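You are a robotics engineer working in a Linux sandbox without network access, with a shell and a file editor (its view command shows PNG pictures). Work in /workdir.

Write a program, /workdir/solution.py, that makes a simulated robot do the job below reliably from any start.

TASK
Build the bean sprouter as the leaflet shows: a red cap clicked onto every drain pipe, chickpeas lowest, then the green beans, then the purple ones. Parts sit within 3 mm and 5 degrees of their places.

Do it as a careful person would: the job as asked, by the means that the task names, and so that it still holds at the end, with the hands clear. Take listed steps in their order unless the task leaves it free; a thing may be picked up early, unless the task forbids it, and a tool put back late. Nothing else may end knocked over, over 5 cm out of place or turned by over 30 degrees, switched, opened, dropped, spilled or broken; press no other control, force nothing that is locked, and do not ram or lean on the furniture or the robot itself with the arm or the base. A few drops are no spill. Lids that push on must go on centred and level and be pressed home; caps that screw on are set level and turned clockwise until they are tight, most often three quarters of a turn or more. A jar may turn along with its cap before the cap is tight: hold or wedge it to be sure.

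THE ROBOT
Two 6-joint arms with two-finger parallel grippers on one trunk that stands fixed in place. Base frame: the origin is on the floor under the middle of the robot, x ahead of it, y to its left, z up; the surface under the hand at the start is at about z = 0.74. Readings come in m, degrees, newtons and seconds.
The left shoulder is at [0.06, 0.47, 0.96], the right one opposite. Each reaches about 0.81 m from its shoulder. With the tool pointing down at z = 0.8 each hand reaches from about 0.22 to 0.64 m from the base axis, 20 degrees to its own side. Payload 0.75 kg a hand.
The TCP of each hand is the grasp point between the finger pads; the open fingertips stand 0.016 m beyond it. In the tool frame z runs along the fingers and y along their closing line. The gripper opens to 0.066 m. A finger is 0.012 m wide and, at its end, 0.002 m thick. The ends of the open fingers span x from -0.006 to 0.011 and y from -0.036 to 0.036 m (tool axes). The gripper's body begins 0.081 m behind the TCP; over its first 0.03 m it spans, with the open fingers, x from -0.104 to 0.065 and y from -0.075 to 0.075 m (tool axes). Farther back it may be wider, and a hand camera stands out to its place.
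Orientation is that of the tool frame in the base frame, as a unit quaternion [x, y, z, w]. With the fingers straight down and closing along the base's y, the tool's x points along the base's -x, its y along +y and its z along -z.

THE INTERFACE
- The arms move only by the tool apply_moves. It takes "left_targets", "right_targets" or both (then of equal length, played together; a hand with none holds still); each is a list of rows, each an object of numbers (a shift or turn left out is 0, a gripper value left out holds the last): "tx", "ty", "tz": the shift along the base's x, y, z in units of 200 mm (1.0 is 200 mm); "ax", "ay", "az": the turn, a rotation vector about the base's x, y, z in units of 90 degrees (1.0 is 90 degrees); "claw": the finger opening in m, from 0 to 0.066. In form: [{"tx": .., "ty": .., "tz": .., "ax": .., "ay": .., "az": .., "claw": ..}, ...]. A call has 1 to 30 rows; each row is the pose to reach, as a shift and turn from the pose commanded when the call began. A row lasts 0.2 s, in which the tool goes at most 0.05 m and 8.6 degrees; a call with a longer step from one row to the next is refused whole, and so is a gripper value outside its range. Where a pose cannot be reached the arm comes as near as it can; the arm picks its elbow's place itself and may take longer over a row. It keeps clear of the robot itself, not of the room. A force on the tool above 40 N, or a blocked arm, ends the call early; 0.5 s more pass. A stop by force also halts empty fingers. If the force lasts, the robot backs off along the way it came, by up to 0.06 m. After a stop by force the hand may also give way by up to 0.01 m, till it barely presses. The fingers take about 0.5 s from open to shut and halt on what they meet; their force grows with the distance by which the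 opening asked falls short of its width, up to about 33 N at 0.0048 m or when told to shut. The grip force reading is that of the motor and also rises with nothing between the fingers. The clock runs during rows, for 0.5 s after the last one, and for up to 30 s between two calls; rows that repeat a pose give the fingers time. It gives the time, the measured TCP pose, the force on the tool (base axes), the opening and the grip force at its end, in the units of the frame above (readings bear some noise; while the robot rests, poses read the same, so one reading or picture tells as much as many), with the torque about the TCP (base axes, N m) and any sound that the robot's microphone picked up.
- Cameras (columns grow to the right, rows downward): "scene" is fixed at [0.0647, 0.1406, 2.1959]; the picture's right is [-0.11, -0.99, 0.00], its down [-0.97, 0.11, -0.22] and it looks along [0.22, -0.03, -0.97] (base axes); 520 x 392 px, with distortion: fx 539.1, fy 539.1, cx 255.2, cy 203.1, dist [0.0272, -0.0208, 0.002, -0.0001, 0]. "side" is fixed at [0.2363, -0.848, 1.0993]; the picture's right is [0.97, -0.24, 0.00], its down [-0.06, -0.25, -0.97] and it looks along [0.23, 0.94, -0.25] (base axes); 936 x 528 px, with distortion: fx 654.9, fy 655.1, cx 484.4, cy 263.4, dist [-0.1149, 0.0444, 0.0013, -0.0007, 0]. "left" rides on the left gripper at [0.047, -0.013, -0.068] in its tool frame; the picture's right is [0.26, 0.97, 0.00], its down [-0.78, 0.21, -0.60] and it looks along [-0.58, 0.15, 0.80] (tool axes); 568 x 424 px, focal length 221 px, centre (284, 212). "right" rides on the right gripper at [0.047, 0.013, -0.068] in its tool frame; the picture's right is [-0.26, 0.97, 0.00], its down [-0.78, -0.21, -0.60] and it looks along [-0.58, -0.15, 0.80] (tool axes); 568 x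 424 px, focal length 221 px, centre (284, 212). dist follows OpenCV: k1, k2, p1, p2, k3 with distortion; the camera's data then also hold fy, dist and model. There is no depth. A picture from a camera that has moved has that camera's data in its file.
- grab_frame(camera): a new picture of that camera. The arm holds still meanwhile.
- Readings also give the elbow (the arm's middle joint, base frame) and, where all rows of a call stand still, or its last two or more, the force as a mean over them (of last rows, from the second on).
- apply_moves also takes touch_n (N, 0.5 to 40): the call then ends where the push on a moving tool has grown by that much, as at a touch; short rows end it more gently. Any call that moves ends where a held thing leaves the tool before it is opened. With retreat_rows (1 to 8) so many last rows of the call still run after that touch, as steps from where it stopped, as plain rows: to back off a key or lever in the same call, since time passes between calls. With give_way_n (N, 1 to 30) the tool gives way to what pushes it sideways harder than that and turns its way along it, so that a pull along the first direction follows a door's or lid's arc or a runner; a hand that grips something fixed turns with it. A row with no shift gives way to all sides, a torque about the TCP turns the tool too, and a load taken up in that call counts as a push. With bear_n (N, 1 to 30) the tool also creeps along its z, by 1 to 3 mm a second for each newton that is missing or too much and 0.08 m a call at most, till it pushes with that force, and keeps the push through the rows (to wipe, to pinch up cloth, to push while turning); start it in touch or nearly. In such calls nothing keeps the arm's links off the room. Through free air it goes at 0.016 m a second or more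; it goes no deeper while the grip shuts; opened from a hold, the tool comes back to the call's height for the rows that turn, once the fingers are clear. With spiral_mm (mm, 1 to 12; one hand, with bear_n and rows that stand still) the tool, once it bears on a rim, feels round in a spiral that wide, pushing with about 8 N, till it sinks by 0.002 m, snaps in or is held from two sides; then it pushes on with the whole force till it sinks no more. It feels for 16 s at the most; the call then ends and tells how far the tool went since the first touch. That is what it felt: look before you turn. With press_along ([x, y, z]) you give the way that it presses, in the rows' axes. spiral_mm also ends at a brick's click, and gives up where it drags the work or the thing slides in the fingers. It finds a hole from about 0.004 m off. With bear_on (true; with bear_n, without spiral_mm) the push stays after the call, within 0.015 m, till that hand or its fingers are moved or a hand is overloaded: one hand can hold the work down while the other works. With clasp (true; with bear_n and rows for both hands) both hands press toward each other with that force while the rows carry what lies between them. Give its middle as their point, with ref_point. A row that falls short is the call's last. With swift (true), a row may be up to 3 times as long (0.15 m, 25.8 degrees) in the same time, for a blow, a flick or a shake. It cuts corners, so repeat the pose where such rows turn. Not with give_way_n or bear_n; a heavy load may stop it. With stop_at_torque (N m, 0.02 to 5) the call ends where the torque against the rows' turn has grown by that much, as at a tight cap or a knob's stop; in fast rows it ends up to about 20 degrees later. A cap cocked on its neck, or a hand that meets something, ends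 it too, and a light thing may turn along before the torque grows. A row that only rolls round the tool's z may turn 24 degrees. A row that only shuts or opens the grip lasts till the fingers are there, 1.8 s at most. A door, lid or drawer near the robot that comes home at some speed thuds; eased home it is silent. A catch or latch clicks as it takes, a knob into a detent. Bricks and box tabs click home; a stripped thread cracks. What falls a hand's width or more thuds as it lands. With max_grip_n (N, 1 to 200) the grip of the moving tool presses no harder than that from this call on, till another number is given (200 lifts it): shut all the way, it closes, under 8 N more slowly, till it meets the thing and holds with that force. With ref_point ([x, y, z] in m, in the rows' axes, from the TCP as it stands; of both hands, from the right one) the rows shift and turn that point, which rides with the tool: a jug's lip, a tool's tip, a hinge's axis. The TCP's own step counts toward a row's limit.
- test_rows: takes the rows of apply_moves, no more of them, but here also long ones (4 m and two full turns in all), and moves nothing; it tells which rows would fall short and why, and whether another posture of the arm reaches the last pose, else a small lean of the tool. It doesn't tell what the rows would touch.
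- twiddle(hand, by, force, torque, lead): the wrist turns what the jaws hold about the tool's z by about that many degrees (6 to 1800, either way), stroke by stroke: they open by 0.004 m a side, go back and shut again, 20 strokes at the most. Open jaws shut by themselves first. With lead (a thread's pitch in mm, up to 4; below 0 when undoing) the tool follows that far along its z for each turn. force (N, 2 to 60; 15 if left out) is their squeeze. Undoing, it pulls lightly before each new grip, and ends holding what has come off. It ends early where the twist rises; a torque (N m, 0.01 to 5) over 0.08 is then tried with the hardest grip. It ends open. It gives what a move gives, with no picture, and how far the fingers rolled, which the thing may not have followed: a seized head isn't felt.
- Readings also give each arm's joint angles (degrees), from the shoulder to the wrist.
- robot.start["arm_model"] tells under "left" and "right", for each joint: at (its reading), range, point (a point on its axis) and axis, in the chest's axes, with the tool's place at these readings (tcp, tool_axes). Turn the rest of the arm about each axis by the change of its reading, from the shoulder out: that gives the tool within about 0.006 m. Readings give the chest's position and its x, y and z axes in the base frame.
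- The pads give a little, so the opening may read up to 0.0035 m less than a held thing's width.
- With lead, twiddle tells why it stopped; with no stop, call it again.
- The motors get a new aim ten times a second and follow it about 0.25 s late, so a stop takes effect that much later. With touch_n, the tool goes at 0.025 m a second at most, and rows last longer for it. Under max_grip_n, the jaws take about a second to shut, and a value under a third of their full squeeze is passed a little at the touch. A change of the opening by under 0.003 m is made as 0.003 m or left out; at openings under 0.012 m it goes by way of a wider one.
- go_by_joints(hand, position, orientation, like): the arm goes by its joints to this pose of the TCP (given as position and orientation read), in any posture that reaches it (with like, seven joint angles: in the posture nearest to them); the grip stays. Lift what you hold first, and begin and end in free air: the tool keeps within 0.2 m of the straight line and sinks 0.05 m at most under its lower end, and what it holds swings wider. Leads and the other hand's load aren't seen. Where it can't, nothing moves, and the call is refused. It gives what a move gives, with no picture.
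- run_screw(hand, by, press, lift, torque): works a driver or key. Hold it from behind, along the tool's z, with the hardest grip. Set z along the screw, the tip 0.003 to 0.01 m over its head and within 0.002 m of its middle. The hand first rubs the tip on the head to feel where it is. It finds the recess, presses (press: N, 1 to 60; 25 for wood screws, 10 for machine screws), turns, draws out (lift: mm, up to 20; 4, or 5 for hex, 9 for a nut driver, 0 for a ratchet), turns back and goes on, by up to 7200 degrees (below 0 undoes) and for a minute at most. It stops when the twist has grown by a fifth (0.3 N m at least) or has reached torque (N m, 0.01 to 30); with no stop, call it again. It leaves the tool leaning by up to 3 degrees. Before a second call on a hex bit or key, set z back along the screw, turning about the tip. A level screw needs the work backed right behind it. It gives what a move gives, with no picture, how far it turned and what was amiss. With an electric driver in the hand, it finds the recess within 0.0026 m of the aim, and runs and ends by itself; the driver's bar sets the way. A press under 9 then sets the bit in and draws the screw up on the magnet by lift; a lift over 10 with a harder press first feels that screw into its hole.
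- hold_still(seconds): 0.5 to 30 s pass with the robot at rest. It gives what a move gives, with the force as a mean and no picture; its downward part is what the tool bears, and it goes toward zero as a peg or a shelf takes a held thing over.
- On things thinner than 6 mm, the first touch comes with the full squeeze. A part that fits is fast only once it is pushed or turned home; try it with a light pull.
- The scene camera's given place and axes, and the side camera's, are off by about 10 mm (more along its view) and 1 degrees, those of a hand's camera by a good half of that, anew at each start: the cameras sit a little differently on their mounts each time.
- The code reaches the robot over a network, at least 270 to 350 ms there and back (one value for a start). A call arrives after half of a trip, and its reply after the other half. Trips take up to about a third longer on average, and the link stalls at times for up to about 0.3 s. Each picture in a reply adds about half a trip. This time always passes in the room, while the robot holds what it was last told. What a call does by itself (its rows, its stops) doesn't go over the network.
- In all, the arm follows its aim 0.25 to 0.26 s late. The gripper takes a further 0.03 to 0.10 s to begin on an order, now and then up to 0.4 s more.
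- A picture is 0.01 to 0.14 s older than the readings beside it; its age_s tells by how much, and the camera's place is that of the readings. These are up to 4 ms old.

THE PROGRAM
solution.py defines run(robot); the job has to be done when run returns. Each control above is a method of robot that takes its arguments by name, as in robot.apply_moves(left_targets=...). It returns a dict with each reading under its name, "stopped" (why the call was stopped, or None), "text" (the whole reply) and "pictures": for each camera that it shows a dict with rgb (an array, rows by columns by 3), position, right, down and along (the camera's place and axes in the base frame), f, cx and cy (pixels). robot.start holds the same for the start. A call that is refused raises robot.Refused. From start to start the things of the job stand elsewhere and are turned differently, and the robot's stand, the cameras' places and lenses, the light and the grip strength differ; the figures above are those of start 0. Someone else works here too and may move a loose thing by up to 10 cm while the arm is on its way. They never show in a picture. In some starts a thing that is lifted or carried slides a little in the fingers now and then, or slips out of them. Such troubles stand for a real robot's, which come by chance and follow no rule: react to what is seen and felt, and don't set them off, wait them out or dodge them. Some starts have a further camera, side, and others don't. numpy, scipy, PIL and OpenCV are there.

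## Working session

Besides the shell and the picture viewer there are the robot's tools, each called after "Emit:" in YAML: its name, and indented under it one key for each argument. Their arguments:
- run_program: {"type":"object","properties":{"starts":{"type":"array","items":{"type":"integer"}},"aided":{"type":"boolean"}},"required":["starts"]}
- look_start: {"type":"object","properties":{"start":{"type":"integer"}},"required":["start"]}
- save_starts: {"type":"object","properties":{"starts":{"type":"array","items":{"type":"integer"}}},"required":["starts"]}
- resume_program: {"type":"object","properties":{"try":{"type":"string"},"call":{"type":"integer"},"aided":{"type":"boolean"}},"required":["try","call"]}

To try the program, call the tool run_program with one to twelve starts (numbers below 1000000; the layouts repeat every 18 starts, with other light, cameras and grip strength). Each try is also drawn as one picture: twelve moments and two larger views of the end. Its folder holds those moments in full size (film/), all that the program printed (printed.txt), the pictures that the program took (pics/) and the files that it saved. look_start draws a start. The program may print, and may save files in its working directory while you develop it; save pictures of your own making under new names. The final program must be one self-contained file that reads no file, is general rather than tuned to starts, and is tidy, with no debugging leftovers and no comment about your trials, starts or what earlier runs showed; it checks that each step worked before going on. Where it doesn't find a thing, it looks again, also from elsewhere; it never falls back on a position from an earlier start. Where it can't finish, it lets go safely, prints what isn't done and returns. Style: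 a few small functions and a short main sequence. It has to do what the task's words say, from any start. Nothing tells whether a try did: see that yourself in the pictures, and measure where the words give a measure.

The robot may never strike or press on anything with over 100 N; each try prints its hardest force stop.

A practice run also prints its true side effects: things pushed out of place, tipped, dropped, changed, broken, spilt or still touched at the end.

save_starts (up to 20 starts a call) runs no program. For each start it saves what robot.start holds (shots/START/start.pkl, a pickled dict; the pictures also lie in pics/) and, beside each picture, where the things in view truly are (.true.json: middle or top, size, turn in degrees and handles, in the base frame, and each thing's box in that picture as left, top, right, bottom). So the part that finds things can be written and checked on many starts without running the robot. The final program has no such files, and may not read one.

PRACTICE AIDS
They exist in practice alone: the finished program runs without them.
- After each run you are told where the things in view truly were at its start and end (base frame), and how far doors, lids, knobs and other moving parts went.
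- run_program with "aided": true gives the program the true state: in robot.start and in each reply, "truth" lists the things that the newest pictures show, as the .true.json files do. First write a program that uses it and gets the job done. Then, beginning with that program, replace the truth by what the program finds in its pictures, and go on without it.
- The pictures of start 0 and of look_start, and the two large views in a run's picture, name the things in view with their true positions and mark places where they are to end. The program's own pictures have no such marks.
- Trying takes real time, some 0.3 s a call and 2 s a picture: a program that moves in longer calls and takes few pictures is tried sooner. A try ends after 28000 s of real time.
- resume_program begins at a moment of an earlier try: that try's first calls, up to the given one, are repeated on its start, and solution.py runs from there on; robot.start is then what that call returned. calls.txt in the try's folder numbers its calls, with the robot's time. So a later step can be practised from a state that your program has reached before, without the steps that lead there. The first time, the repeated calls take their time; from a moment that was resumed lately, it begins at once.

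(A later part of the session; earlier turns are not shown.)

```bash
cd /workdir; cat src/g_look.py; cat src/c_cap.py; cat src/a_head.py
```

```text
# ---------------------------------------------------------------- looking and calibrating

FLAWS = np.r_[[3 * DEG] * 6, [6 * MM] * 3, [0.6 * DEG] * 3, [10 * MM] * 3]
SCENE_FLAWS = np.r_[[12 * MM] * 3, [1 * DEG] * 3]
ATTITUDES = ((0, 0), (0, 25), (-80, 0), (80, 0), (40, 30), (-40, 30),
             (130, 15), (-130, 15), (0, -20), (0, 0), (60, 15), (-60, 15))


def displacement(flaws):
    return shift(flaws[:3]) @ turn(flaws[3:])


def scene_view(bench):
    """A picture from the scene camera with both arms out of it."""
    for arm in bench.arms:
        put_away(arm, bench)
    picture = bench.robot.grab_frame(camera="scene")["pictures"]["scene"]
    return View(picture, camera_pose(picture) @ displacement(bench.scene_flaws)).balanced()


def sighting_misfit(arm, flaws, places, sightings):
    """How far the marks' places and upright axes are from where the arm saw them, in their usual errors."""
    marks, joints, ends = (np.array(column) for column in zip(*sightings))
    cameras = arm.camera(joints, flaws)
    middles, axes = np.einsum("nij,nkj->kni", cameras[:, :3, :3], ends)
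    off = np.c_[(middles + origin(cameras) - places[marks]) / (0.6 * MM), axes[:, :2] / (0.5 * DEG)]
    return off * 0.16 / norm(ends[:, :1])


def adjust(bench, scene, spotted, places, sightings):
    """Fits the flaws of both arms and of the scene camera to the sightings; gives the marks' places."""
    usual = np.r_[FLAWS, FLAWS, SCENE_FLAWS, [50 * MM, 50 * MM, 1.5 * MM] * len(places)]

    def unpack(values):
        left, right, camera, moves = np.split(values * usual, [15, 30, 36])
        return (left, right), camera, spotted + moves.reshape(-1, 3)

    def misfit(values):
        flaws, camera, places = unpack(values)
        offs = [scene.pixels(carry(inv(scene.pose @ displacement(camera)), places)) - scene.project(spotted)]
        offs += [sighting_misfit(arm, own, places, sightings[arm])
                 for arm, own in zip(bench.arms, flaws) if sightings[arm]]
        offs = [off / (1 + (off ** 2).mean(1, keepdims=True) / 4) ** 0.3 for off in offs]
        return np.concatenate([off.ravel() for off in offs] + [values])

    start = np.concatenate([arm.flaws for arm in bench.arms] + [bench.scene_flaws, (places - spotted).ravel()])
    flaws, bench.scene_flaws, places = unpack(least_squares(misfit, start / usual, ftol=1e-4).x)
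    bench.arms[0].flaws, bench.arms[1].flaws = flaws
    return places


def sight(arm, bench, mark, attitude, within):
    """Fits a mark from a pose near the given yaw and tilt; gives the fit in the camera's frame, or None."""
    ahead = mark.foot - arm.shoulder
    wanted = spin(Z, np.arctan2(ahead[1], ahead[0]) + attitude[0] * DEG) @ downward(attitude[1])
    travel(arm, bench, viewpoint(arm, bench, mark, LOOKS, 1.5 * norm(rotvec(LOOKS @ inv(wanted))), 0.17))
    view = arm.look()
    fit = find_round(view, mark, within, 6 * DEG)
    return fit.moved(inv(view.pose)) if fit.quality > GOOD else None


def calibrate(bench, scene):
    """Looks at opaque round parts from many sides to learn where the hands truly are; gives the parts it went by."""
    marks = [part for part in bench.loose if part.shape.tints]
    places = spotted = np.array([mark.middle for mark in marks])
    sightings = {arm: [] for arm in bench.arms}
    for arm, seen in sightings.items():
        near = np.argsort([arm.reach(mark.foot) - 0.2 * (mark.kind == "base") for mark in marks])[:3]
        for index, attitude in zip(np.resize(near, 30), ATTITUDES * 2):
            mark = marks[index].moved(shift(places[index] - spotted[index]))
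            with suppress(Failed):
                fit = len(seen) < len(ATTITUDES) and sight(arm, bench, mark, attitude, 0.02 + 0.06 / (1 + len(seen)))
                if fit:
                    seen.append((index, arm.joints, [fit.middle, fit.axis]))
                    places = adjust(bench, scene, spotted, places, sightings)
        if len(seen) < 6 or np.percentile(norm(sighting_misfit(arm, arm.flaws, places, seen)[:, :3]), 70) > 4:
            raise Failed(f"the {arm.side} camera's sightings are too few or do not agree")
        arm.doubt = SURE
    return [marks[index] for seen in sightings.values() for index, _, _ in seen]


def refit(arm, bench, part, within, lean, least=GOOD):
    """Fits the part in a new picture from where the hand is; tells whether it is there."""
    view = arm.look()
    if part.kind == "cap":
        fit = find_cap(view, part.middle, within + 10 * MM, bench.levels(part.middle))
    elif within > 0.01:
        fit = find_round(view, part, within, lean)
    else:
        fit = fit_round(view, part, (within, 2 * MM + 25 * MM * lean, lean))
    if fit is None or fit.quality < least:
        return False
    part.foot, part.axis, part.quality = fit.foot, fit.axis, fit.quality
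    return True


def locate(bench, part, within, arm=None, lean=7 * DEG, least=GOOD):
    """Looks at the part with a hand's camera, if need be from several sides; tells whether it is there."""
    arm = arm or bench.nearest(part)
    arm.claw, costs = arm.claw if arm.held else OPEN, 0.3 * angle(LOOKS[:, :3, 2], -Z)
    for distance in (0.13, 0.16) if part.kind == "cap" else (0.16, 0.2):
        travel(arm, bench, viewpoint(arm, bench, part, LOOKS, costs, distance))
        if refit(arm, bench, part, within, lean, least):
            return True
        costs = costs + (norm(rotvec(LOOKS @ inv(arm.pose))) < 60 * DEG)
    return False


# ---------------------------------------------------------------- caps in a picture

def redness(rgb):
    return rgb @ np.float32([1, -2.2, 1.2])


def red_spots(view, level):
    """The pixels at the middle of the compact red patches that are about as large as a cap."""
    smooth = cv2.GaussianBlur(view.rgb, (0, 0), 0.7)
    red = redness(smooth)
    labels, _ = ndimage.label((red > 0.2 * smooth[..., 0]) & (red > 20))
    spots = []
    for label, box in enumerate(ndimage.find_objects(labels), 1):
        patch = ndimage.binary_fill_holes(labels[box] == label)
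        pixels = np.argwhere(patch)[:, ::-1] + [box[1].start, box[0].start]
        pixel = pixels.mean(0)
        size = (view.on_level(pixel, level) - view.eye) @ view.pose[:3, 2] / MM / view.focal[0]
        r, g, b = np.median(smooth[box][patch], 0)
        compact = np.mean(norm(pixels - pixel) ** 2) < 0.3 * len(pixels)
        if size > 0 and 150 < len(pixels) * size ** 2 < 1100 and compact and g - b > -0.12 * (r - g):
            spots.append(pixel)
    return spots


def cap_edge(view, middle):
    """Points on the outline of the cap around a place."""
    size = view.focal[0] * MM / ((middle - view.eye) @ view.pose[:3, 2])
    steps = np.arange(3 * size, 22 * size, 0.25)
    rays = view.project(middle) + ring(90)[:, None, :2, 0] * steps[:, None]
    red = sample(redness(cv2.GaussianBlur(view.rgb, (0, 0), 0.6)), rays)
    fall = -ndimage.gaussian_filter1d(red, 2, axis=1, order=1)
    inside = np.cumsum(red < 0.2 * np.median(red[:, :8]), axis=1) < 8
    later = np.maximum.accumulate((red * inside)[:, ::-1], axis=1)[:, ::-1]
    edge = rays[np.arange(90), (fall * inside * (later <= red + 5)).argmax(1)]
    return edge[(edge > 1).all(1) & (edge < np.array(view.rgb.shape[1::-1]) - 2).all(1)]


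def beyond_hull(points, edge):
    """How far the edge points lie outside the points' convex hull."""
    points = points.reshape(-1, 2)
    hull = points[cv2.convexHull(points.astype(np.float32), returnPoints=False)[:, 0]]
    normals = unit(np.roll(hull, -1, 0) - hull)[:, ::-1] * [1, -1]
    return ((edge[:, None] - hull) * normals).sum(-1).max(1)


def fit_cap(view, edge, guess, spread):
    """Fits a cap's outline to edge points; spread is the guess's doubt (3 shifts, 2 turns in its frame).
    Seen from an end, the glossy wall mirrors the table, so the end's own outline counts as well."""
    facing = unit(view.eye - guess.middle) @ guess.axis
    outlines = [slice(3)] + [slice(1, 3) if facing > 0 else slice(1)] * int(abs(facing) > np.cos(30 * DEG))

    def posed(change):
        axis = (guess.frame @ turn(np.r_[change[3:], 0]))[:3, 2]
        return replace(guess, foot=guess.middle + change[:3] - axis * norm(guess.top - guess.middle), axis=axis)

    def misfit(values):
        circles = view.project(posed(values[:5] * spread).outline(32)[0])
        offs = np.array([beyond_hull(circles[some], edge) for some in outlines]) + 0.3 + 0.2 * values[5]
        off = offs[abs(offs).argmin(0), np.arange(len(edge))]
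        return np.r_[1.5 * off / (1 + (off / 0.7) ** 2) ** 0.375, values]

    fit = least_squares(misfit, np.zeros(6), max_nfev=25)
    cap = posed(fit.x[:5] * spread)
    return replace(cap, quality=float(np.mean(abs(fit.fun[:-6]) < 0.8)) - 0.01 * (fit.x ** 2).sum()), fit.cost


def hole_misfit(view, cap):
    """How badly the darkness of the end that faces the camera agrees with its being the mouth."""
    facing = unit(view.eye - cap.middle) @ cap.axis
    end = cap.top if facing > 0 else cap.foot
    red = cv2.GaussianBlur(view.rgb[..., 0], (0, 0), 1.0)
    around = view.project(end + (cap.frame @ ring(12))[:, :3, 0] * 5.7 * MM)
    dark = 1 - sample(red, view.project(end)[None, None]).item() / np.median(sample(red, around[None]))
    return np.clip(abs(facing) * 4 - 1, 0, 1) * np.clip((dark - 0.25) * np.sign(facing) * 8, -1, 1)


def resting_caps(view, pixel, edge, level):
    """The ways in which a cap seen at a pixel may rest on a level, each with its misfit."""
    axes = [Z, -Z] + list(ring(8)[:, :3, 0])
    for axis in axes:
        middle = view.on_level(pixel, level + (12 if axis[2] else 9) * MM)
        spread = np.r_[8 * MM, 8 * MM, 0.5 * MM, 0.3 * DEG if axis[2] else 40 * DEG, 0.3 * DEG]
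        cap, misfit = fit_cap(view, edge, Part("cap", middle - axis * 12 * MM, axis), spread)
        yield misfit + 12 * hole_misfit(view, cap), cap


def find_cap(view, near, within, levels):
    """The cap nearest to a place, or None. It rests on one of the levels; in doubt, on that of the place."""
    spots = [view.on_level(pixel, near[2]) for pixel in red_spots(view, near[2])]
    for spot in sorted(spots, key=lambda spot: norm(spot - near)):
        edge = cap_edge(view, spot)
        if norm(spot - near) < within and len(edge) > 45:
            ways = [(misfit + 5 * (abs(level + 10 * MM - near[2]) > 6 * MM), cap)
                    for level in levels for misfit, cap in resting_caps(view, edge.mean(0), edge, level)]
            cap = min(ways, key=lambda way: way[0])[1]
            if cap.quality > GOOD:
                return cap
    return None
"""Builds the bean sprouter in the leaflet's order.

The scene camera finds the parts roughly. Each arm then learns its own errors by looking at them from many sides,
and measures every part from close by: before it is taken, in the fingers, and once it is in its place.
Lying caps are first stood on their mouths. A cap counts as done when it is heard to click.
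"""
from contextlib import suppress
from dataclasses import dataclass, replace

import cv2
import numpy as np
from numpy.linalg import inv
from scipy import ndimage
from scipy.optimize import least_squares
from scipy.signal import fftconvolve
from scipy.spatial.transform import Rotation

MM = 0.001
DEG = np.pi / 180
X, Y, Z = np.eye(3)
SKEW = np.pad(np.cross(np.eye(3), np.eye(3)[:, None]), ((0, 0), (0, 1), (0, 1)))
TABLE, BOARD = 0.740, 0.752


class Failed(Exception):
    """A step that did not work out."""


# ---------------------------------------------------------------- geometry

def norm(vector):
    return np.sqrt(np.einsum("...i,...i", vector, vector))


def unit(vector):
    return vector / (norm(vector)[..., None] + 1e-30)


def angle(a, b):
    return np.arctan2(norm(np.cross(a, b)), (a * b).sum(-1))


def shift(vector):
    """Poses (4 x 4) that shift by the given vectors."""
    pose = np.tile(np.eye(4), np.shape(vector)[:-1] + (1, 1))
    pose[..., :3, 3] = vector
    return pose


def turn(vector):
    """Poses that turn by the given rotation vectors."""
    by = norm(vector)[..., None, None]
    skew = np.tensordot(unit(np.asarray(vector)), SKEW, 1)
    return np.eye(4) + np.sin(by) * skew + (1 - np.cos(by)) * skew @ skew


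def spin(axis, by):
    return turn(np.multiply.outer(by, axis))


def swing(a, b):
    """The smallest turn that takes direction a to direction b."""
    axis = np.cross(a, b)
    return spin(unit(axis) if norm(axis) > 1e-9 else X, angle(a, b))


def rotvec(pose):
    return Rotation.from_matrix(pose[..., :3, :3]).as_rotvec()


def origin(pose):
    return pose[..., :3, 3]


def carry(pose, points):
    """The points, moved by one pose or by each of many."""
    offset = origin(pose)[..., None, :] if pose.ndim > 2 else origin(pose)
    return points @ np.swapaxes(pose[..., :3, :3], -1, -2) + offset


def product(*sets):
    """Every way of chaining one pose of each set."""
    poses = np.eye(4)[None]
    for more in sets:
        poses = (poses[:, None] @ np.reshape(more, (-1, 4, 4))).reshape(-1, 4, 4)
    return poses


def ring(count):
    return spin(Z, np.arange(count) * 2 * np.pi / count)


# ---------------------------------------------------------------- the parts

@dataclass
class Shape:
    """A round part in mm: circles (r, z) that show as edges, solid rings (r0, r1, z0, z1)
    and discs (r, z) with their tint (the logarithms of red and of blue over green)."""
    radius: float
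    height: float
    circles: tuple
    solids: tuple
    tints: tuple = ()
    clear: bool = False
    rough: bool = False

    @property
    def contrast(self):
        return 3.0 if self.clear else 8.0


WHITE, WOOD = (0.01, -0.03), (0.22, -0.33)
RIMS = (56, 44), (53, 44), (56, 6.4), (53, 11.2), (48.7, 8.3), (48.6, 4.3)
WALLS = (53, 56, 7, 44), (49, 52, 0, 8), (0, 52, 0, 3), (0, 4, 0, 18)
PIPE_TOP, CAP_TOP = (3.4, 18), (6, 28)
SIEVE = 47.5, 28, ((46.3, 8), (47.9, 8), (48, 1), (15.1, 28), (10.4, 28)), ((0, 47.5, 0, 7), (0, 15, 0, 28))
SHAPES = {
    "tank": Shape(56, 44, (*RIMS, PIPE_TOP), WALLS, ((45, 20, (-0.42, 0.25)),)),
    "green sieve": Shape(*SIEVE, ((45, 10, (-0.18, -0.44)),), rough=True),
    "purple sieve": Shape(*SIEVE, ((45, 10, (0.37, 0.06)),), rough=True),
    "lid": Shape(57, 36, ((57.4, 9), (13, 35)), ((0, 57, 6, 9), (0, 13, 22, 35)), ((55, 9, WHITE), (11, 35, WOOD))),
    "base": Shape(62, 45, ((57, 45), (53, 45), (53, 6), (62, 0)), ((53, 57, 0, 45),), ((45, 20, WHITE),)),
    "chickpea sieve": Shape(*SIEVE, ((45, 10, (0.17, -0.33)),), rough=True),
    "tier": Shape(56, 44, (*RIMS, (52, 6), PIPE_TOP), WALLS, clear=True),
    "cap": Shape(9, 24, ((9, 0), (9, 21), (6, 24)), ((0, 9, 0, 24),)),
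}
BOWLS = "base", "tier", "tank"
SIEVES = "chickpea sieve", "green sieve", "purple sieve"


@dataclass(eq=False)
class Part:
    """A part's place: the middle of its foot (a cap's mouth) and its axis from there up."""
    kind: str
    foot: np.ndarray
    axis: np.ndarray
    quality: float = 0.0
    capped: bool = False

    @property
    def shape(self):
        shape = SHAPES[self.kind]
        return replace(shape, circles=shape.circles[:-1] + (CAP_TOP,)) if self.capped else shape

    @property
    def top(self):
        return self.foot + self.axis * self.shape.height * MM

    @property
    def middle(self):
        return (self.foot + self.top) / 2

    @property
    def lean(self):
        return angle(self.axis, Z)

    @property
    def frame(self):
        """A pose at the foot with z along the axis and y level."""
        return shift(self.foot) @ spin(Z, np.arctan2(self.axis[1], self.axis[0])) @ spin(Y, self.lean)

    def moved(self, pose):
        return replace(self, foot=carry(pose, self.foot), axis=pose[:3, :3] @ self.axis)

    def onto(self, other):
        """The smallest move that takes this part to another's place."""
        return shift(other.middle) @ swing(self.axis, other.axis) @ shift(-self.middle)

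    def outline(self, count):
        """Points on the part's circles, and the circles' directions there."""
        out = (swing(Z, self.axis) @ ring(count))[:, :3, 0]
        points = [self.foot + (r * out + z * self.axis) * MM for r, z in self.shape.circles]
        return np.array(points), np.cross(self.axis, out)

    def hides(self, points, eye):
        """Which of the points lie behind the part's opaque rings, as seen from the eye."""
        axes = self.frame[:3, :3]
        start = (points - self.foot) @ axes / MM
        ray = (eye - points) @ axes / MM
        flat = ray[..., :2] / np.maximum(ray[..., 2:], 1e-6)
        nearest = start[..., 2] - (start[..., :2] * flat).sum(-1) / ((flat ** 2).sum(-1) + 1e-9)
        hidden = np.zeros(nearest.shape, bool)
        for r0, r1, z0, z1 in () if self.shape.clear else self.shape.solids:
            low = np.maximum(start[..., 2] + 1.0, z0)
            at = [norm(start[..., :2] + flat * (z - start[..., 2])[..., None])
                  for z in (low, np.full_like(low, z1), np.clip(nearest, low, z1))]
            hidden |= (low < z1) & (at[2] < r1 - 0.1) & (np.maximum(at[0], at[1]) > r0 + 0.1)
        return hidden

    def distance(self, points):
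        """How far the points are from the part, at the least."""
        local = (points - self.foot) / MM
        z = local @ self.axis
        r = norm(local - z[..., None] * self.axis)
        return MM * np.min([np.maximum(np.maximum(r - r1, r0 - r if r0 else -r1), np.maximum(z - z1, z0 - z))
                            for r0, r1, z0, z1 in self.shape.solids], 0)
```

```bash
cd /workdir; cat src/e_arm.py; cat src/f_plan.py
```

```text
# ---------------------------------------------------------------- the arms

UPPER, KINK, FOREARM, HAND = 0.30594, 11.31 * DEG, 0.3, 0.2
TIP, OPEN = 0.016, 0.066
SURE, UNSURE = 0.012, 0.03
LOWEST = np.array([-150, -98, 26, -170, 12, -170]) * DEG
HIGHEST = np.array([150, 66, 170, 170, 123, 170]) * DEG
STIFFNESS = np.array([5.5, 5.5, 5.5, 2.4, 2.4, 2.4]) / DEG


def forearm(heading, shoulder, elbow):
    """The wrist's pose from the shoulder, with x along the forearm."""
    return (spin(Z, heading) @ spin(Y, shoulder + KINK - np.pi / 2) @ shift(UPPER * X)
            @ spin(Y, elbow - KINK) @ shift(FOREARM * X))


def forward(joints):
    """Tool poses from the shoulder for joint angles."""
    heading, shoulder, elbow, roll, pitch, twist = np.moveaxis(joints, -1, 0)
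    return (forearm(heading, shoulder, elbow) @ spin(X, roll) @ spin(Y, pitch) @ spin(X, twist)
            @ spin(Y, np.pi / 2) @ shift(HAND * Z))


def backward(pose):
    """Joint angles for tool poses from the shoulder; out of reach, the elbow passes its limit."""
    x, y, z = np.moveaxis(origin(pose) - HAND * pose[..., :3, 2], -1, 0)
    bend = np.arccos(np.clip((x * x + y * y + z * z - UPPER ** 2 - FOREARM ** 2) / (2 * UPPER * FOREARM), -1, 0.98))
    shoulder = np.arctan2(np.hypot(x, y), z) - np.arctan2(FOREARM * np.sin(bend), UPPER + FOREARM * np.cos(bend))
    arm = np.arctan2(y, x), shoulder - KINK, bend + KINK
    m = np.swapaxes(forearm(*arm), -1, -2)[..., :3, :3] @ (pose @ spin(Y, -np.pi / 2))[..., :3, :3]
    return np.stack(arm + (np.arctan2(m[..., 1, 0], -m[..., 2, 0]), np.arccos(np.clip(m[..., 0, 0], -1, 1)),
                           np.arctan2(m[..., 0, 1], m[..., 0, 2])), -1)


def slack(joints):
    """How far the joints stay from their limits."""
    return np.minimum(joints - LOWEST, HIGHEST - joints).min(-1)


def softness(joints):
    """How far the joints sag below their commands, and how far friction holds them back."""
    load = 1.03 * np.sin(joints[..., 1:2] + KINK) + 0.85 * np.sin(joints[..., 1:2] + joints[..., 2:3])
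    load = load * np.eye(6)[1]
    return (load + [0, 0, 0.35, 0, 0, 0]) * DEG, (0.48 * load + [0.11, 0.48, 0.36, 0.1, 0.2, 0.15]) * DEG


def between(start, end, count):
    """Poses on the straight way from one to another."""
    share = np.arange(1, count + 1)[:, None] / count
    poses = turn(share * rotvec(end @ inv(start))) @ start
    poses[:, :3, 3] = origin(start) + share * (origin(end) - origin(start))
    return poses


class Arm:
    """One arm. Its `flaws` are the errors of its joints' zeros, camera mount and footing,
    and `doubt` is the room it leaves for not knowing them well.
    `held` is the part in its fingers, in the tool's frame, and `source` is where that part was taken from."""

    def __init__(self, robot, side):
        self.robot, self.side = robot, side
        self.sign = 1 if side == "left" else -1
        self.shoulder = np.round(robot.start["chest position"], 3) + robot.start["arm_model"][side]["point"][1]
        self.home = backward(shift([-0.04, -0.27 * self.sign, 0.09]) @ spin(Z, -95 * DEG * self.sign) @ spin(Y, np.pi))
        self.flaws, self.lag, self.doubt = np.zeros(15), np.zeros(6), UNSURE
        self.claw, self.held, self.source = OPEN, None, None
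        self.parked = self.snapped = False
        self.read(robot.start)
        self.aim = self.joints.copy()
        picture = robot.start["pictures"][side]
        self.mount = inv(shift(self.shoulder) @ forward(self.joints)) @ camera_pose(picture)
        self.views = [View(picture, self.camera(self.joints))] * 2

    def read(self, reply):
        turned = turn(Rotation.from_quat(reply[self.side + "_orientation"]).as_rotvec())
        self.joints = backward(shift(reply[self.side + "_position"] - self.shoulder) @ turned)
        self.width = reply[self.side + "_gripper_width"]
        self.reply = reply

    def tool(self, joints, flaws=None):
        flaws = self.flaws if flaws is None else flaws
        return shift(self.shoulder + flaws[12:]) @ forward(joints + flaws[:6])

    def lens(self, flaws):
        return shift(flaws[6:9]) @ self.mount @ turn(flaws[9:12])

    def camera(self, joints, flaws=None):
        return self.tool(joints, flaws) @ self.lens(self.flaws if flaws is None else flaws)

    def solve(self, pose):
        return backward(shift(-self.shoulder - self.flaws[12:]) @ pose) - self.flaws[:6]

    @property
    def pose(self):
        return self.tool(self.joints)

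    def reach(self, points):
        """How far the points are from the shoulder, seen from above."""
        return norm((points - self.shoulder)[..., :2])

    def look(self):
        """A new picture; it is also kept to know what the open or the holding fingers cover."""
        picture = self.robot.grab_frame(camera=self.side)["pictures"][self.side]
        view = View(picture, self.camera(self.joints), self.joints)
        if self.held or self.claw == OPEN:
            self.views[bool(self.held)] = view
        return view

    def play(self, aims, **options):
        """Commands the joint angles one after the other; tells whether nothing stopped the arm."""
        rows = []
        for start, end in zip(np.r_[[self.aim], aims], aims):
            poses = forward(np.linspace(start, end, 11))
            steps = inv(poses[:-1]) @ poses[1:]
            stride = 0.025 if self.held else 0.045
            count = int(10 * max(norm(origin(steps)).max() / stride, norm(rotvec(steps)).max() / (8 * DEG))) + 1
            rows.extend(np.linspace(start, end, count + 1)[1:])
        self.parked = False
        for batch in np.array_split(rows, len(rows) // 22 + 1):
            start, poses = forward(self.aim), forward(batch)
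            moves = np.c_[(origin(poses) - origin(start)) / 0.2, rotvec(poses @ inv(start)) / (90 * DEG)]
            targets = [dict(zip(("tx", "ty", "tz", "ax", "ay", "az"), move), claw=float(self.claw))
                       for move in moves.tolist()]
            self.read(self.robot.apply_moves(**{self.side + "_targets": targets}, **options))
            self.snapped |= "snap" in str(self.reply.get("heard"))
            self.aim = self.joints.copy() if self.reply["stopped"] else batch[-1]
            if self.reply["stopped"]:
                return False
        return True

    def follow(self, path, learn=True):
        """Goes along a path of joint angles, leading each joint by what its friction holds back."""
        sag, friction = softness(path)
        way = np.clip(np.diff(np.r_[[self.joints], path], axis=0) * max(len(path), 4) / (0.2 * DEG), -1, 1)
        aims = path - sag - self.lag
        led = aims + way * friction
        if not self.play(np.r_[led, [led[-1], led[-1], aims[-1]]]):
            raise Failed(f"the {self.side} arm was stopped: {self.reply['stopped']}")
        if learn:
            self.lag = self.lag + 0.5 * (self.joints - path[-1]) * (abs(way[-1]) == 1)

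    def slide(self, goal, step=0.012, learn=True):
        """Goes straight to a pose."""
        way = inv(self.pose) @ goal
        count = int(max(norm(origin(way)) / step, norm(rotvec(way)) / (5 * DEG))) + 1
        path = self.solve(between(self.pose, goal, count))
        if slack(path).min() < min(slack(self.joints), 0) - 3 * DEG:
            raise Failed("the way is out of reach")
        self.follow(path, learn)

    def settle(self, goal, within):
        """Corrects the tool's pose until it rests near the goal; its height matters less."""
        for _ in range(5):
            miss = norm((origin(self.pose) - origin(goal)) * [1, 1, 0.6]), norm(rotvec(inv(goal) @ self.pose)) * 0.06
            if max(miss) < within:
                return
            self.slide(goal)

    def nestle(self, goal, wobble, turns=5):
        """Goes slowly to a pose while the wrist circles, in the end ever more narrowly."""
        share = np.linspace(0, 1, 8 * turns + 1)[1:, None]
        path = self.joints + np.minimum(share / 0.7, 1) * (self.solve(goal) - self.joints)
        width = wobble * np.minimum(share * 10, 2 - 2 * share).clip(0, 1)
        path[:, 3:5] += width * np.sin(2 * np.pi * turns * share + [0, 1.6])
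        self.follow(path, learn=False)

    def short_of(self, spot):
        """The sideways shift that would bring the held part to a spot."""
        return (spot - carry(self.pose, self.held.foot)) * [1, 1, 0]

    def swung(self, spot):
        """The pose in which the wrist alone, having the least friction, has brought the held part to a spot."""
        steps = 1e-6 * np.eye(6)[3:5]
        moves = (self.tool(self.joints + steps) - self.pose)[:, :2] @ np.r_[self.held.foot, 1]
        return self.tool(self.joints + self.short_of(spot)[:2] @ inv(moves) @ steps)

    def press(self, goal, forces):
        """Pushes straight down at a pose with one force after the other, until there is a click."""
        joints = self.solve(goal)
        levers = (forward(joints + 1e-6 * np.eye(6)) - forward(joints))[:, 2, 3] / 1e-6
        sag, friction = softness(joints)
        for force in forces:
            if self.snapped:
                return
            lead = -levers * force / STIFFNESS - np.clip(levers / 0.05, -1, 1) * friction
            self.play(joints - sag - self.lag + np.outer([0.3, 0.5, 0.7, 0.85, 1, 1, 1, 0.5, 0], lead))

    def grip(self, opening):
        self.claw = opening
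        self.play(np.array([self.aim] * 4))

    def park(self):
        """Swings the empty hand back over the robot, out of the scene camera's view."""
        pose = forward(self.home)
        like = np.insert(self.home * [-self.sign, 1, 1, -self.sign, 1, -self.sign], 2, 0) / DEG
        self.read(self.robot.go_by_joints(
            hand=self.side, position=(self.shoulder + origin(pose)).tolist(),
            orientation=Rotation.from_matrix(pose[:3, :3]).as_quat().tolist(), like=like.tolist()))
        self.aim, self.lag, self.parked = self.home, np.zeros(6), True


# ---------------------------------------------------------------- planning

LEAFLET, TRUNK = 0.67, (0.175, 0.84)
CLUTTER = BOARD + 0.044
LIFT = 0.06
WORST = 7.0
PEGS = np.array([[-0.145, 0.08, 0], [-0.145, -0.08, 0]])


def block(counts, near, far):
    """Points that fill a block between two rectangles (z, x0, x1, y0, y1), in mm."""
    u, v, w = (share.ravel() for share in np.meshgrid(*(np.linspace(0, 1, n) for n in counts)))
    z, x0, x1, y0, y1 = (np.array(near) + w[:, None] * np.subtract(far, near)).T
    return np.c_[x0 + u * (x1 - x0), y0 + v * (y1 - y0), z] * MM


FINGER = np.r_[block((3, 2, 10), (16, -6, 6, 0, 2), (-42, -27, 27, 0, 26)),
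               block((3, 2, 2), (-57, -27, 27, 0, 30), (-72, -27, 27, 0, 30))]
BODY = np.r_[block((4, 8, 2), (-72, -22, 22, -75, 75), (-98, -33, 33, -75, 75)),
             block((2, 4, 2), (-70, 45, 65, -30, 30), (-95, 45, 65, -30, 30)),
             block((5, 3, 2), (-95, -105, -35, -22, 22), (-138, -112, -35, -22, 22)),
             block((3, 3, 4), (-125, -40, 40, -40, 40), (-235, -40, 40, -40, 40))]


def hand_points(opening, held=None):
    """The hand and what it holds as points in the tool frame, each with the room it needs."""
    finger = FINGER + opening / 2 * Y
    points = np.r_[finger, finger * [1, -1, 1], BODY]
    room = np.interp(-points[:, 2], [-TIP, 0.07], [1 * MM, 8 * MM])
    if held:
        rim = held.outline(16)[0].reshape(-1, 3)
        return np.r_[points, rim], np.r_[room, np.full(len(rim), 5 * MM)]
    return points, room


def outside(board, points):
    """How far the points lie outside a board's outline, seen from above."""
    return (abs(carry(inv(board), points)[..., :2]) - BOARD_HALF).max(-1)


class Bench:
    """The arms, and what is known to stand on the table: boards, loose parts and the stack.
    The base stands at `anchor`, and the play between the bowls lets the stack's top be off by `sway`.
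    Within a step, `snags` are where fingertips did not get to, and `visited` is whether a part went over the stack."""

    def __init__(self, robot):
        self.robot, self.arms = robot, [Arm(robot, "left"), Arm(robot, "right")]
        self.scene_flaws = np.zeros(6)
        self.boards, self.loose, self.stack = [], [], []
        self.anchor, self.sway = np.zeros((2, 3))
        self.snags, self.visited = [], False

    @property
    def pegs(self):
        return np.concatenate([carry(board, PEGS) for board in self.boards]) * [1, 1, 0] + (BOARD + 4 * MM) * Z

    @property
    def middle(self):
        """The point between the boards."""
        return origin(np.mean(self.boards, 0))

    @property
    def front(self):
        """Where the boards begin; the table's edge is not much nearer."""
        return self.middle[0] - BOARD_HALF[0]

    @property
    def bowl(self):
        """The uppermost bowl of the stack."""
        return [part for part in self.stack if part.kind in BOWLS][-1]

    def nearest(self, part):
        return min(self.arms, key=lambda arm: arm.reach(part.foot))

    def on_stack(self, part):
        return norm((part.foot - self.bowl.foot)[:2]) < 0.06

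    def over_boards(self, points):
        return np.min([outside(board, points) for board in self.boards], 0)

    def level(self, points):
        return np.where(self.over_boards(points) < 0, BOARD, TABLE)

    def levels(self, point):
        """The levels on which a small thing at the point may rest."""
        if self.stack and norm((point - self.bowl.foot)[:2]) < 52 * MM:
            return self.bowl.foot[2] + np.array([4, 11]) * MM
        return [TABLE, BOARD] if abs(self.over_boards(point)) < 15 * MM else [self.level(point)]

    def likely(self, points):
        """How likely the job's things are at the points: on or between the boards, or not far off."""
        away = np.minimum(self.over_boards(points), outside(shift(self.middle), points)).clip(0)
        return np.exp(-(away / 0.15) ** 2 - ((points[..., 0] - self.middle[0]).clip(0) / 0.23) ** 12)

    def behind_stack(self, view, points, room=0.03):
        """Whether the stack covers the points in a picture, or comes within some room of them."""
        covered = [norm((points - view.on_level(view.project(part.top), BOARD))[..., :2]) for part in self.stack]
        return np.min(covered + [norm(points) + 1], 0) < SHAPES["base"].radius * MM + room

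    def gaps(self, points, skip=None, floor=TABLE):
        """The points' distances from the furniture (the first four rows) and from the parts near them."""
        x, y, z = np.moveaxis(points, -1, 0)
        gaps = [z - floor, np.maximum(self.over_boards(points), z - BOARD),
                LEAFLET + (z - TABLE) / 2 - x, np.maximum(x - TRUNK[0], z - TRUNK[1])]
        for part in self.loose + self.stack:
            near = (z < part.top[2] + 0.06) & (abs(x - part.foot[0]) < 0.11) & (abs(y - part.foot[1]) < 0.11)
            if part is not skip and near.any():
                gaps.append(np.full_like(z, 0.1))
                gaps[-1][near] = part.distance(points[near])
        return np.array(gaps)

    def crowding(self, poses, hand, skip=None, floor=TABLE):
        """A cost for the hand coming close to things at each pose, endless where it touches."""
        points = carry(poses, hand[0])
        gaps = (self.gaps(points, skip, floor) - hand[1]).min(-1)
        tips = points[:, hand[0][:, 2] > 0]
        pegs = norm(tips[:, :, None] - self.pegs).min((1, 2)) - 9 * MM
        edges = np.where(tips[..., 2] < BOARD, self.over_boards(tips), 1).min(1) - 6 * MM
        near = np.exp(-np.r_[gaps[2:].clip(0), [1.5 * pegs, edges.clip(-6 * MM)]] / (6 * MM)).sum(0)
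        near += sum(1.5 * (norm(tips - snag).min(1) < 4 * MM) for snag in self.snags)
        return np.where(gaps.min(0) > 0, near, np.inf)


def strain(arm, poses, lift=LIFT):
    """A cost for the arm nearing its joints' limits at the poses or above them, endless beyond the limits."""
    room = np.minimum(slack(arm.solve(poses)), slack(arm.solve(shift(lift * Z) @ poses)))
    return np.where(room > 0, np.exp(-abs(room) / (8 * DEG)), np.inf)


def choose(arm, bench, poses, costs, hand, skip=None, floor=TABLE, limit=WORST):
    """The least cost and its pose among those that the arm reaches from above, touching nothing."""
    lowest = (poses[:, 2, :3] @ hand[0].T - hand[1]).min(1) + poses[:, 2, 3]
    costs = costs + strain(arm, poses, LIFT * (floor == TABLE)) + 0.05 * norm(arm.solve(poses) - arm.joints)
    costs[lowest < np.maximum(floor, bench.level(origin(poses)))] = np.inf
    order, best = np.argsort(costs), (np.inf, None)
    for batch in np.array_split(order, len(order) // 20 + 1)[:60]:
        if costs[batch[0]] >= limit:
            break
        totals = costs[batch] + bench.crowding(poses[batch], hand, skip, floor)
        if totals.min() < limit:
            limit, _ = best = totals.min(), poses[batch[totals.argmin()]]
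    return best


def swing_over(arm, bench, goal):
    """Swings the hand to the joint angles, as high over the things as the way needs."""
    points, room = hand_points(arm.claw, arm.held)
    ends = arm.tool(np.array([arm.joints, goal]))
    for rise in np.arange(0, 0.3, 0.02):
        high = shift(np.outer(ends[:, 2, 3].min() + rise - ends[:, 2, 3], Z).clip(0)) @ ends
        high = arm.solve(high).clip(LOWEST, HIGHEST)
        gaps = bench.gaps(carry(arm.tool(np.linspace(*high, 30)), points), floor=CLUTTER) - room
        if np.delete(gaps, 2, 0).min() > arm.doubt:
            break
    path = np.r_[np.linspace(arm.joints, high[0], 3)[1:], np.linspace(high[1], goal, 3)]
    path = path[abs(np.diff(np.r_[[arm.joints], path], axis=0)).max(1) > 1e-6]
    if len(path):
        arm.follow(path)


def put_away(arm, bench):
    """Opens the hand and takes it up and out of the way."""
    if not arm.parked:
        arm.claw = OPEN
        swing_over(arm, bench, arm.home)
        arm.park()


def travel(arm, bench, goal):
    """Takes the hand to a pose while the other arm is out of the way."""
    if goal is None:
        raise Failed(f"the {arm.side} arm has no way to get there")
    for other in bench.arms:
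        if other is not arm:
            put_away(other, bench)
    swing_over(arm, bench, arm.solve(goal))


def downward(tilts):
    """Turns of the tool: fingers down, then tilted about their closing line."""
    return spin(Y, np.pi - np.array(tilts) * DEG)


LOOKS = product(ring(24), downward([-20, 0, 15, 30]))


def viewpoint(arm, bench, part, turns, costs, distance=0.16):
    """A pose with one of the given turns from which the hand's camera sees the part well."""
    view, lens = arm.views[bool(arm.held)], arm.lens(arm.flaws)
    across = flat_grid((-0.9, -0.7), (0.91, 0.3), 0.15).reshape(-1, 3)
    spots = carry(lens, np.concatenate([unit(across + Z) * distance * more for more in (1, 1.25, 1.6)]))
    far = np.repeat([0, 0.3, 0.8], len(across)) + 0.3 * np.tile(norm(across + 0.3 * Y), 3)
    poses = product(shift(part.middle), turns, shift(-spots))
    costs = np.add.outer(costs, far).ravel()
    fine = slack(arm.solve(poses)) > 0
    poses, costs = poses[fine], costs[fine]
    if not len(poses):
        return None
    rim = part.outline(12)[0][:2].reshape(-1, 3)
    rim = part.middle + (rim - part.middle) * (1 + 10 / part.shape.radius)
    local = carry(inv(poses), rim)
    seen = view.sees(view.pixels(carry(inv(lens), local)))
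    if arm.held:
        seen &= ~arm.held.hides(local, origin(lens))
    eyes = origin(poses @ lens)
    for other in bench.loose + bench.stack:
        if other is not part and norm(other.foot - part.foot) < 0.15:
            seen &= ~other.hides(part.top[None], eyes[:, None])
    slant = angle(eyes - part.middle, Z)
    costs = costs + 4 * (1 - seen.mean(1)) + (slant / (50 * DEG)) ** 4
    points, room = hand_points(arm.claw, arm.held)
    return choose(arm, bench, poses, costs, (points, room + arm.doubt), floor=CLUTTER)[1]
```

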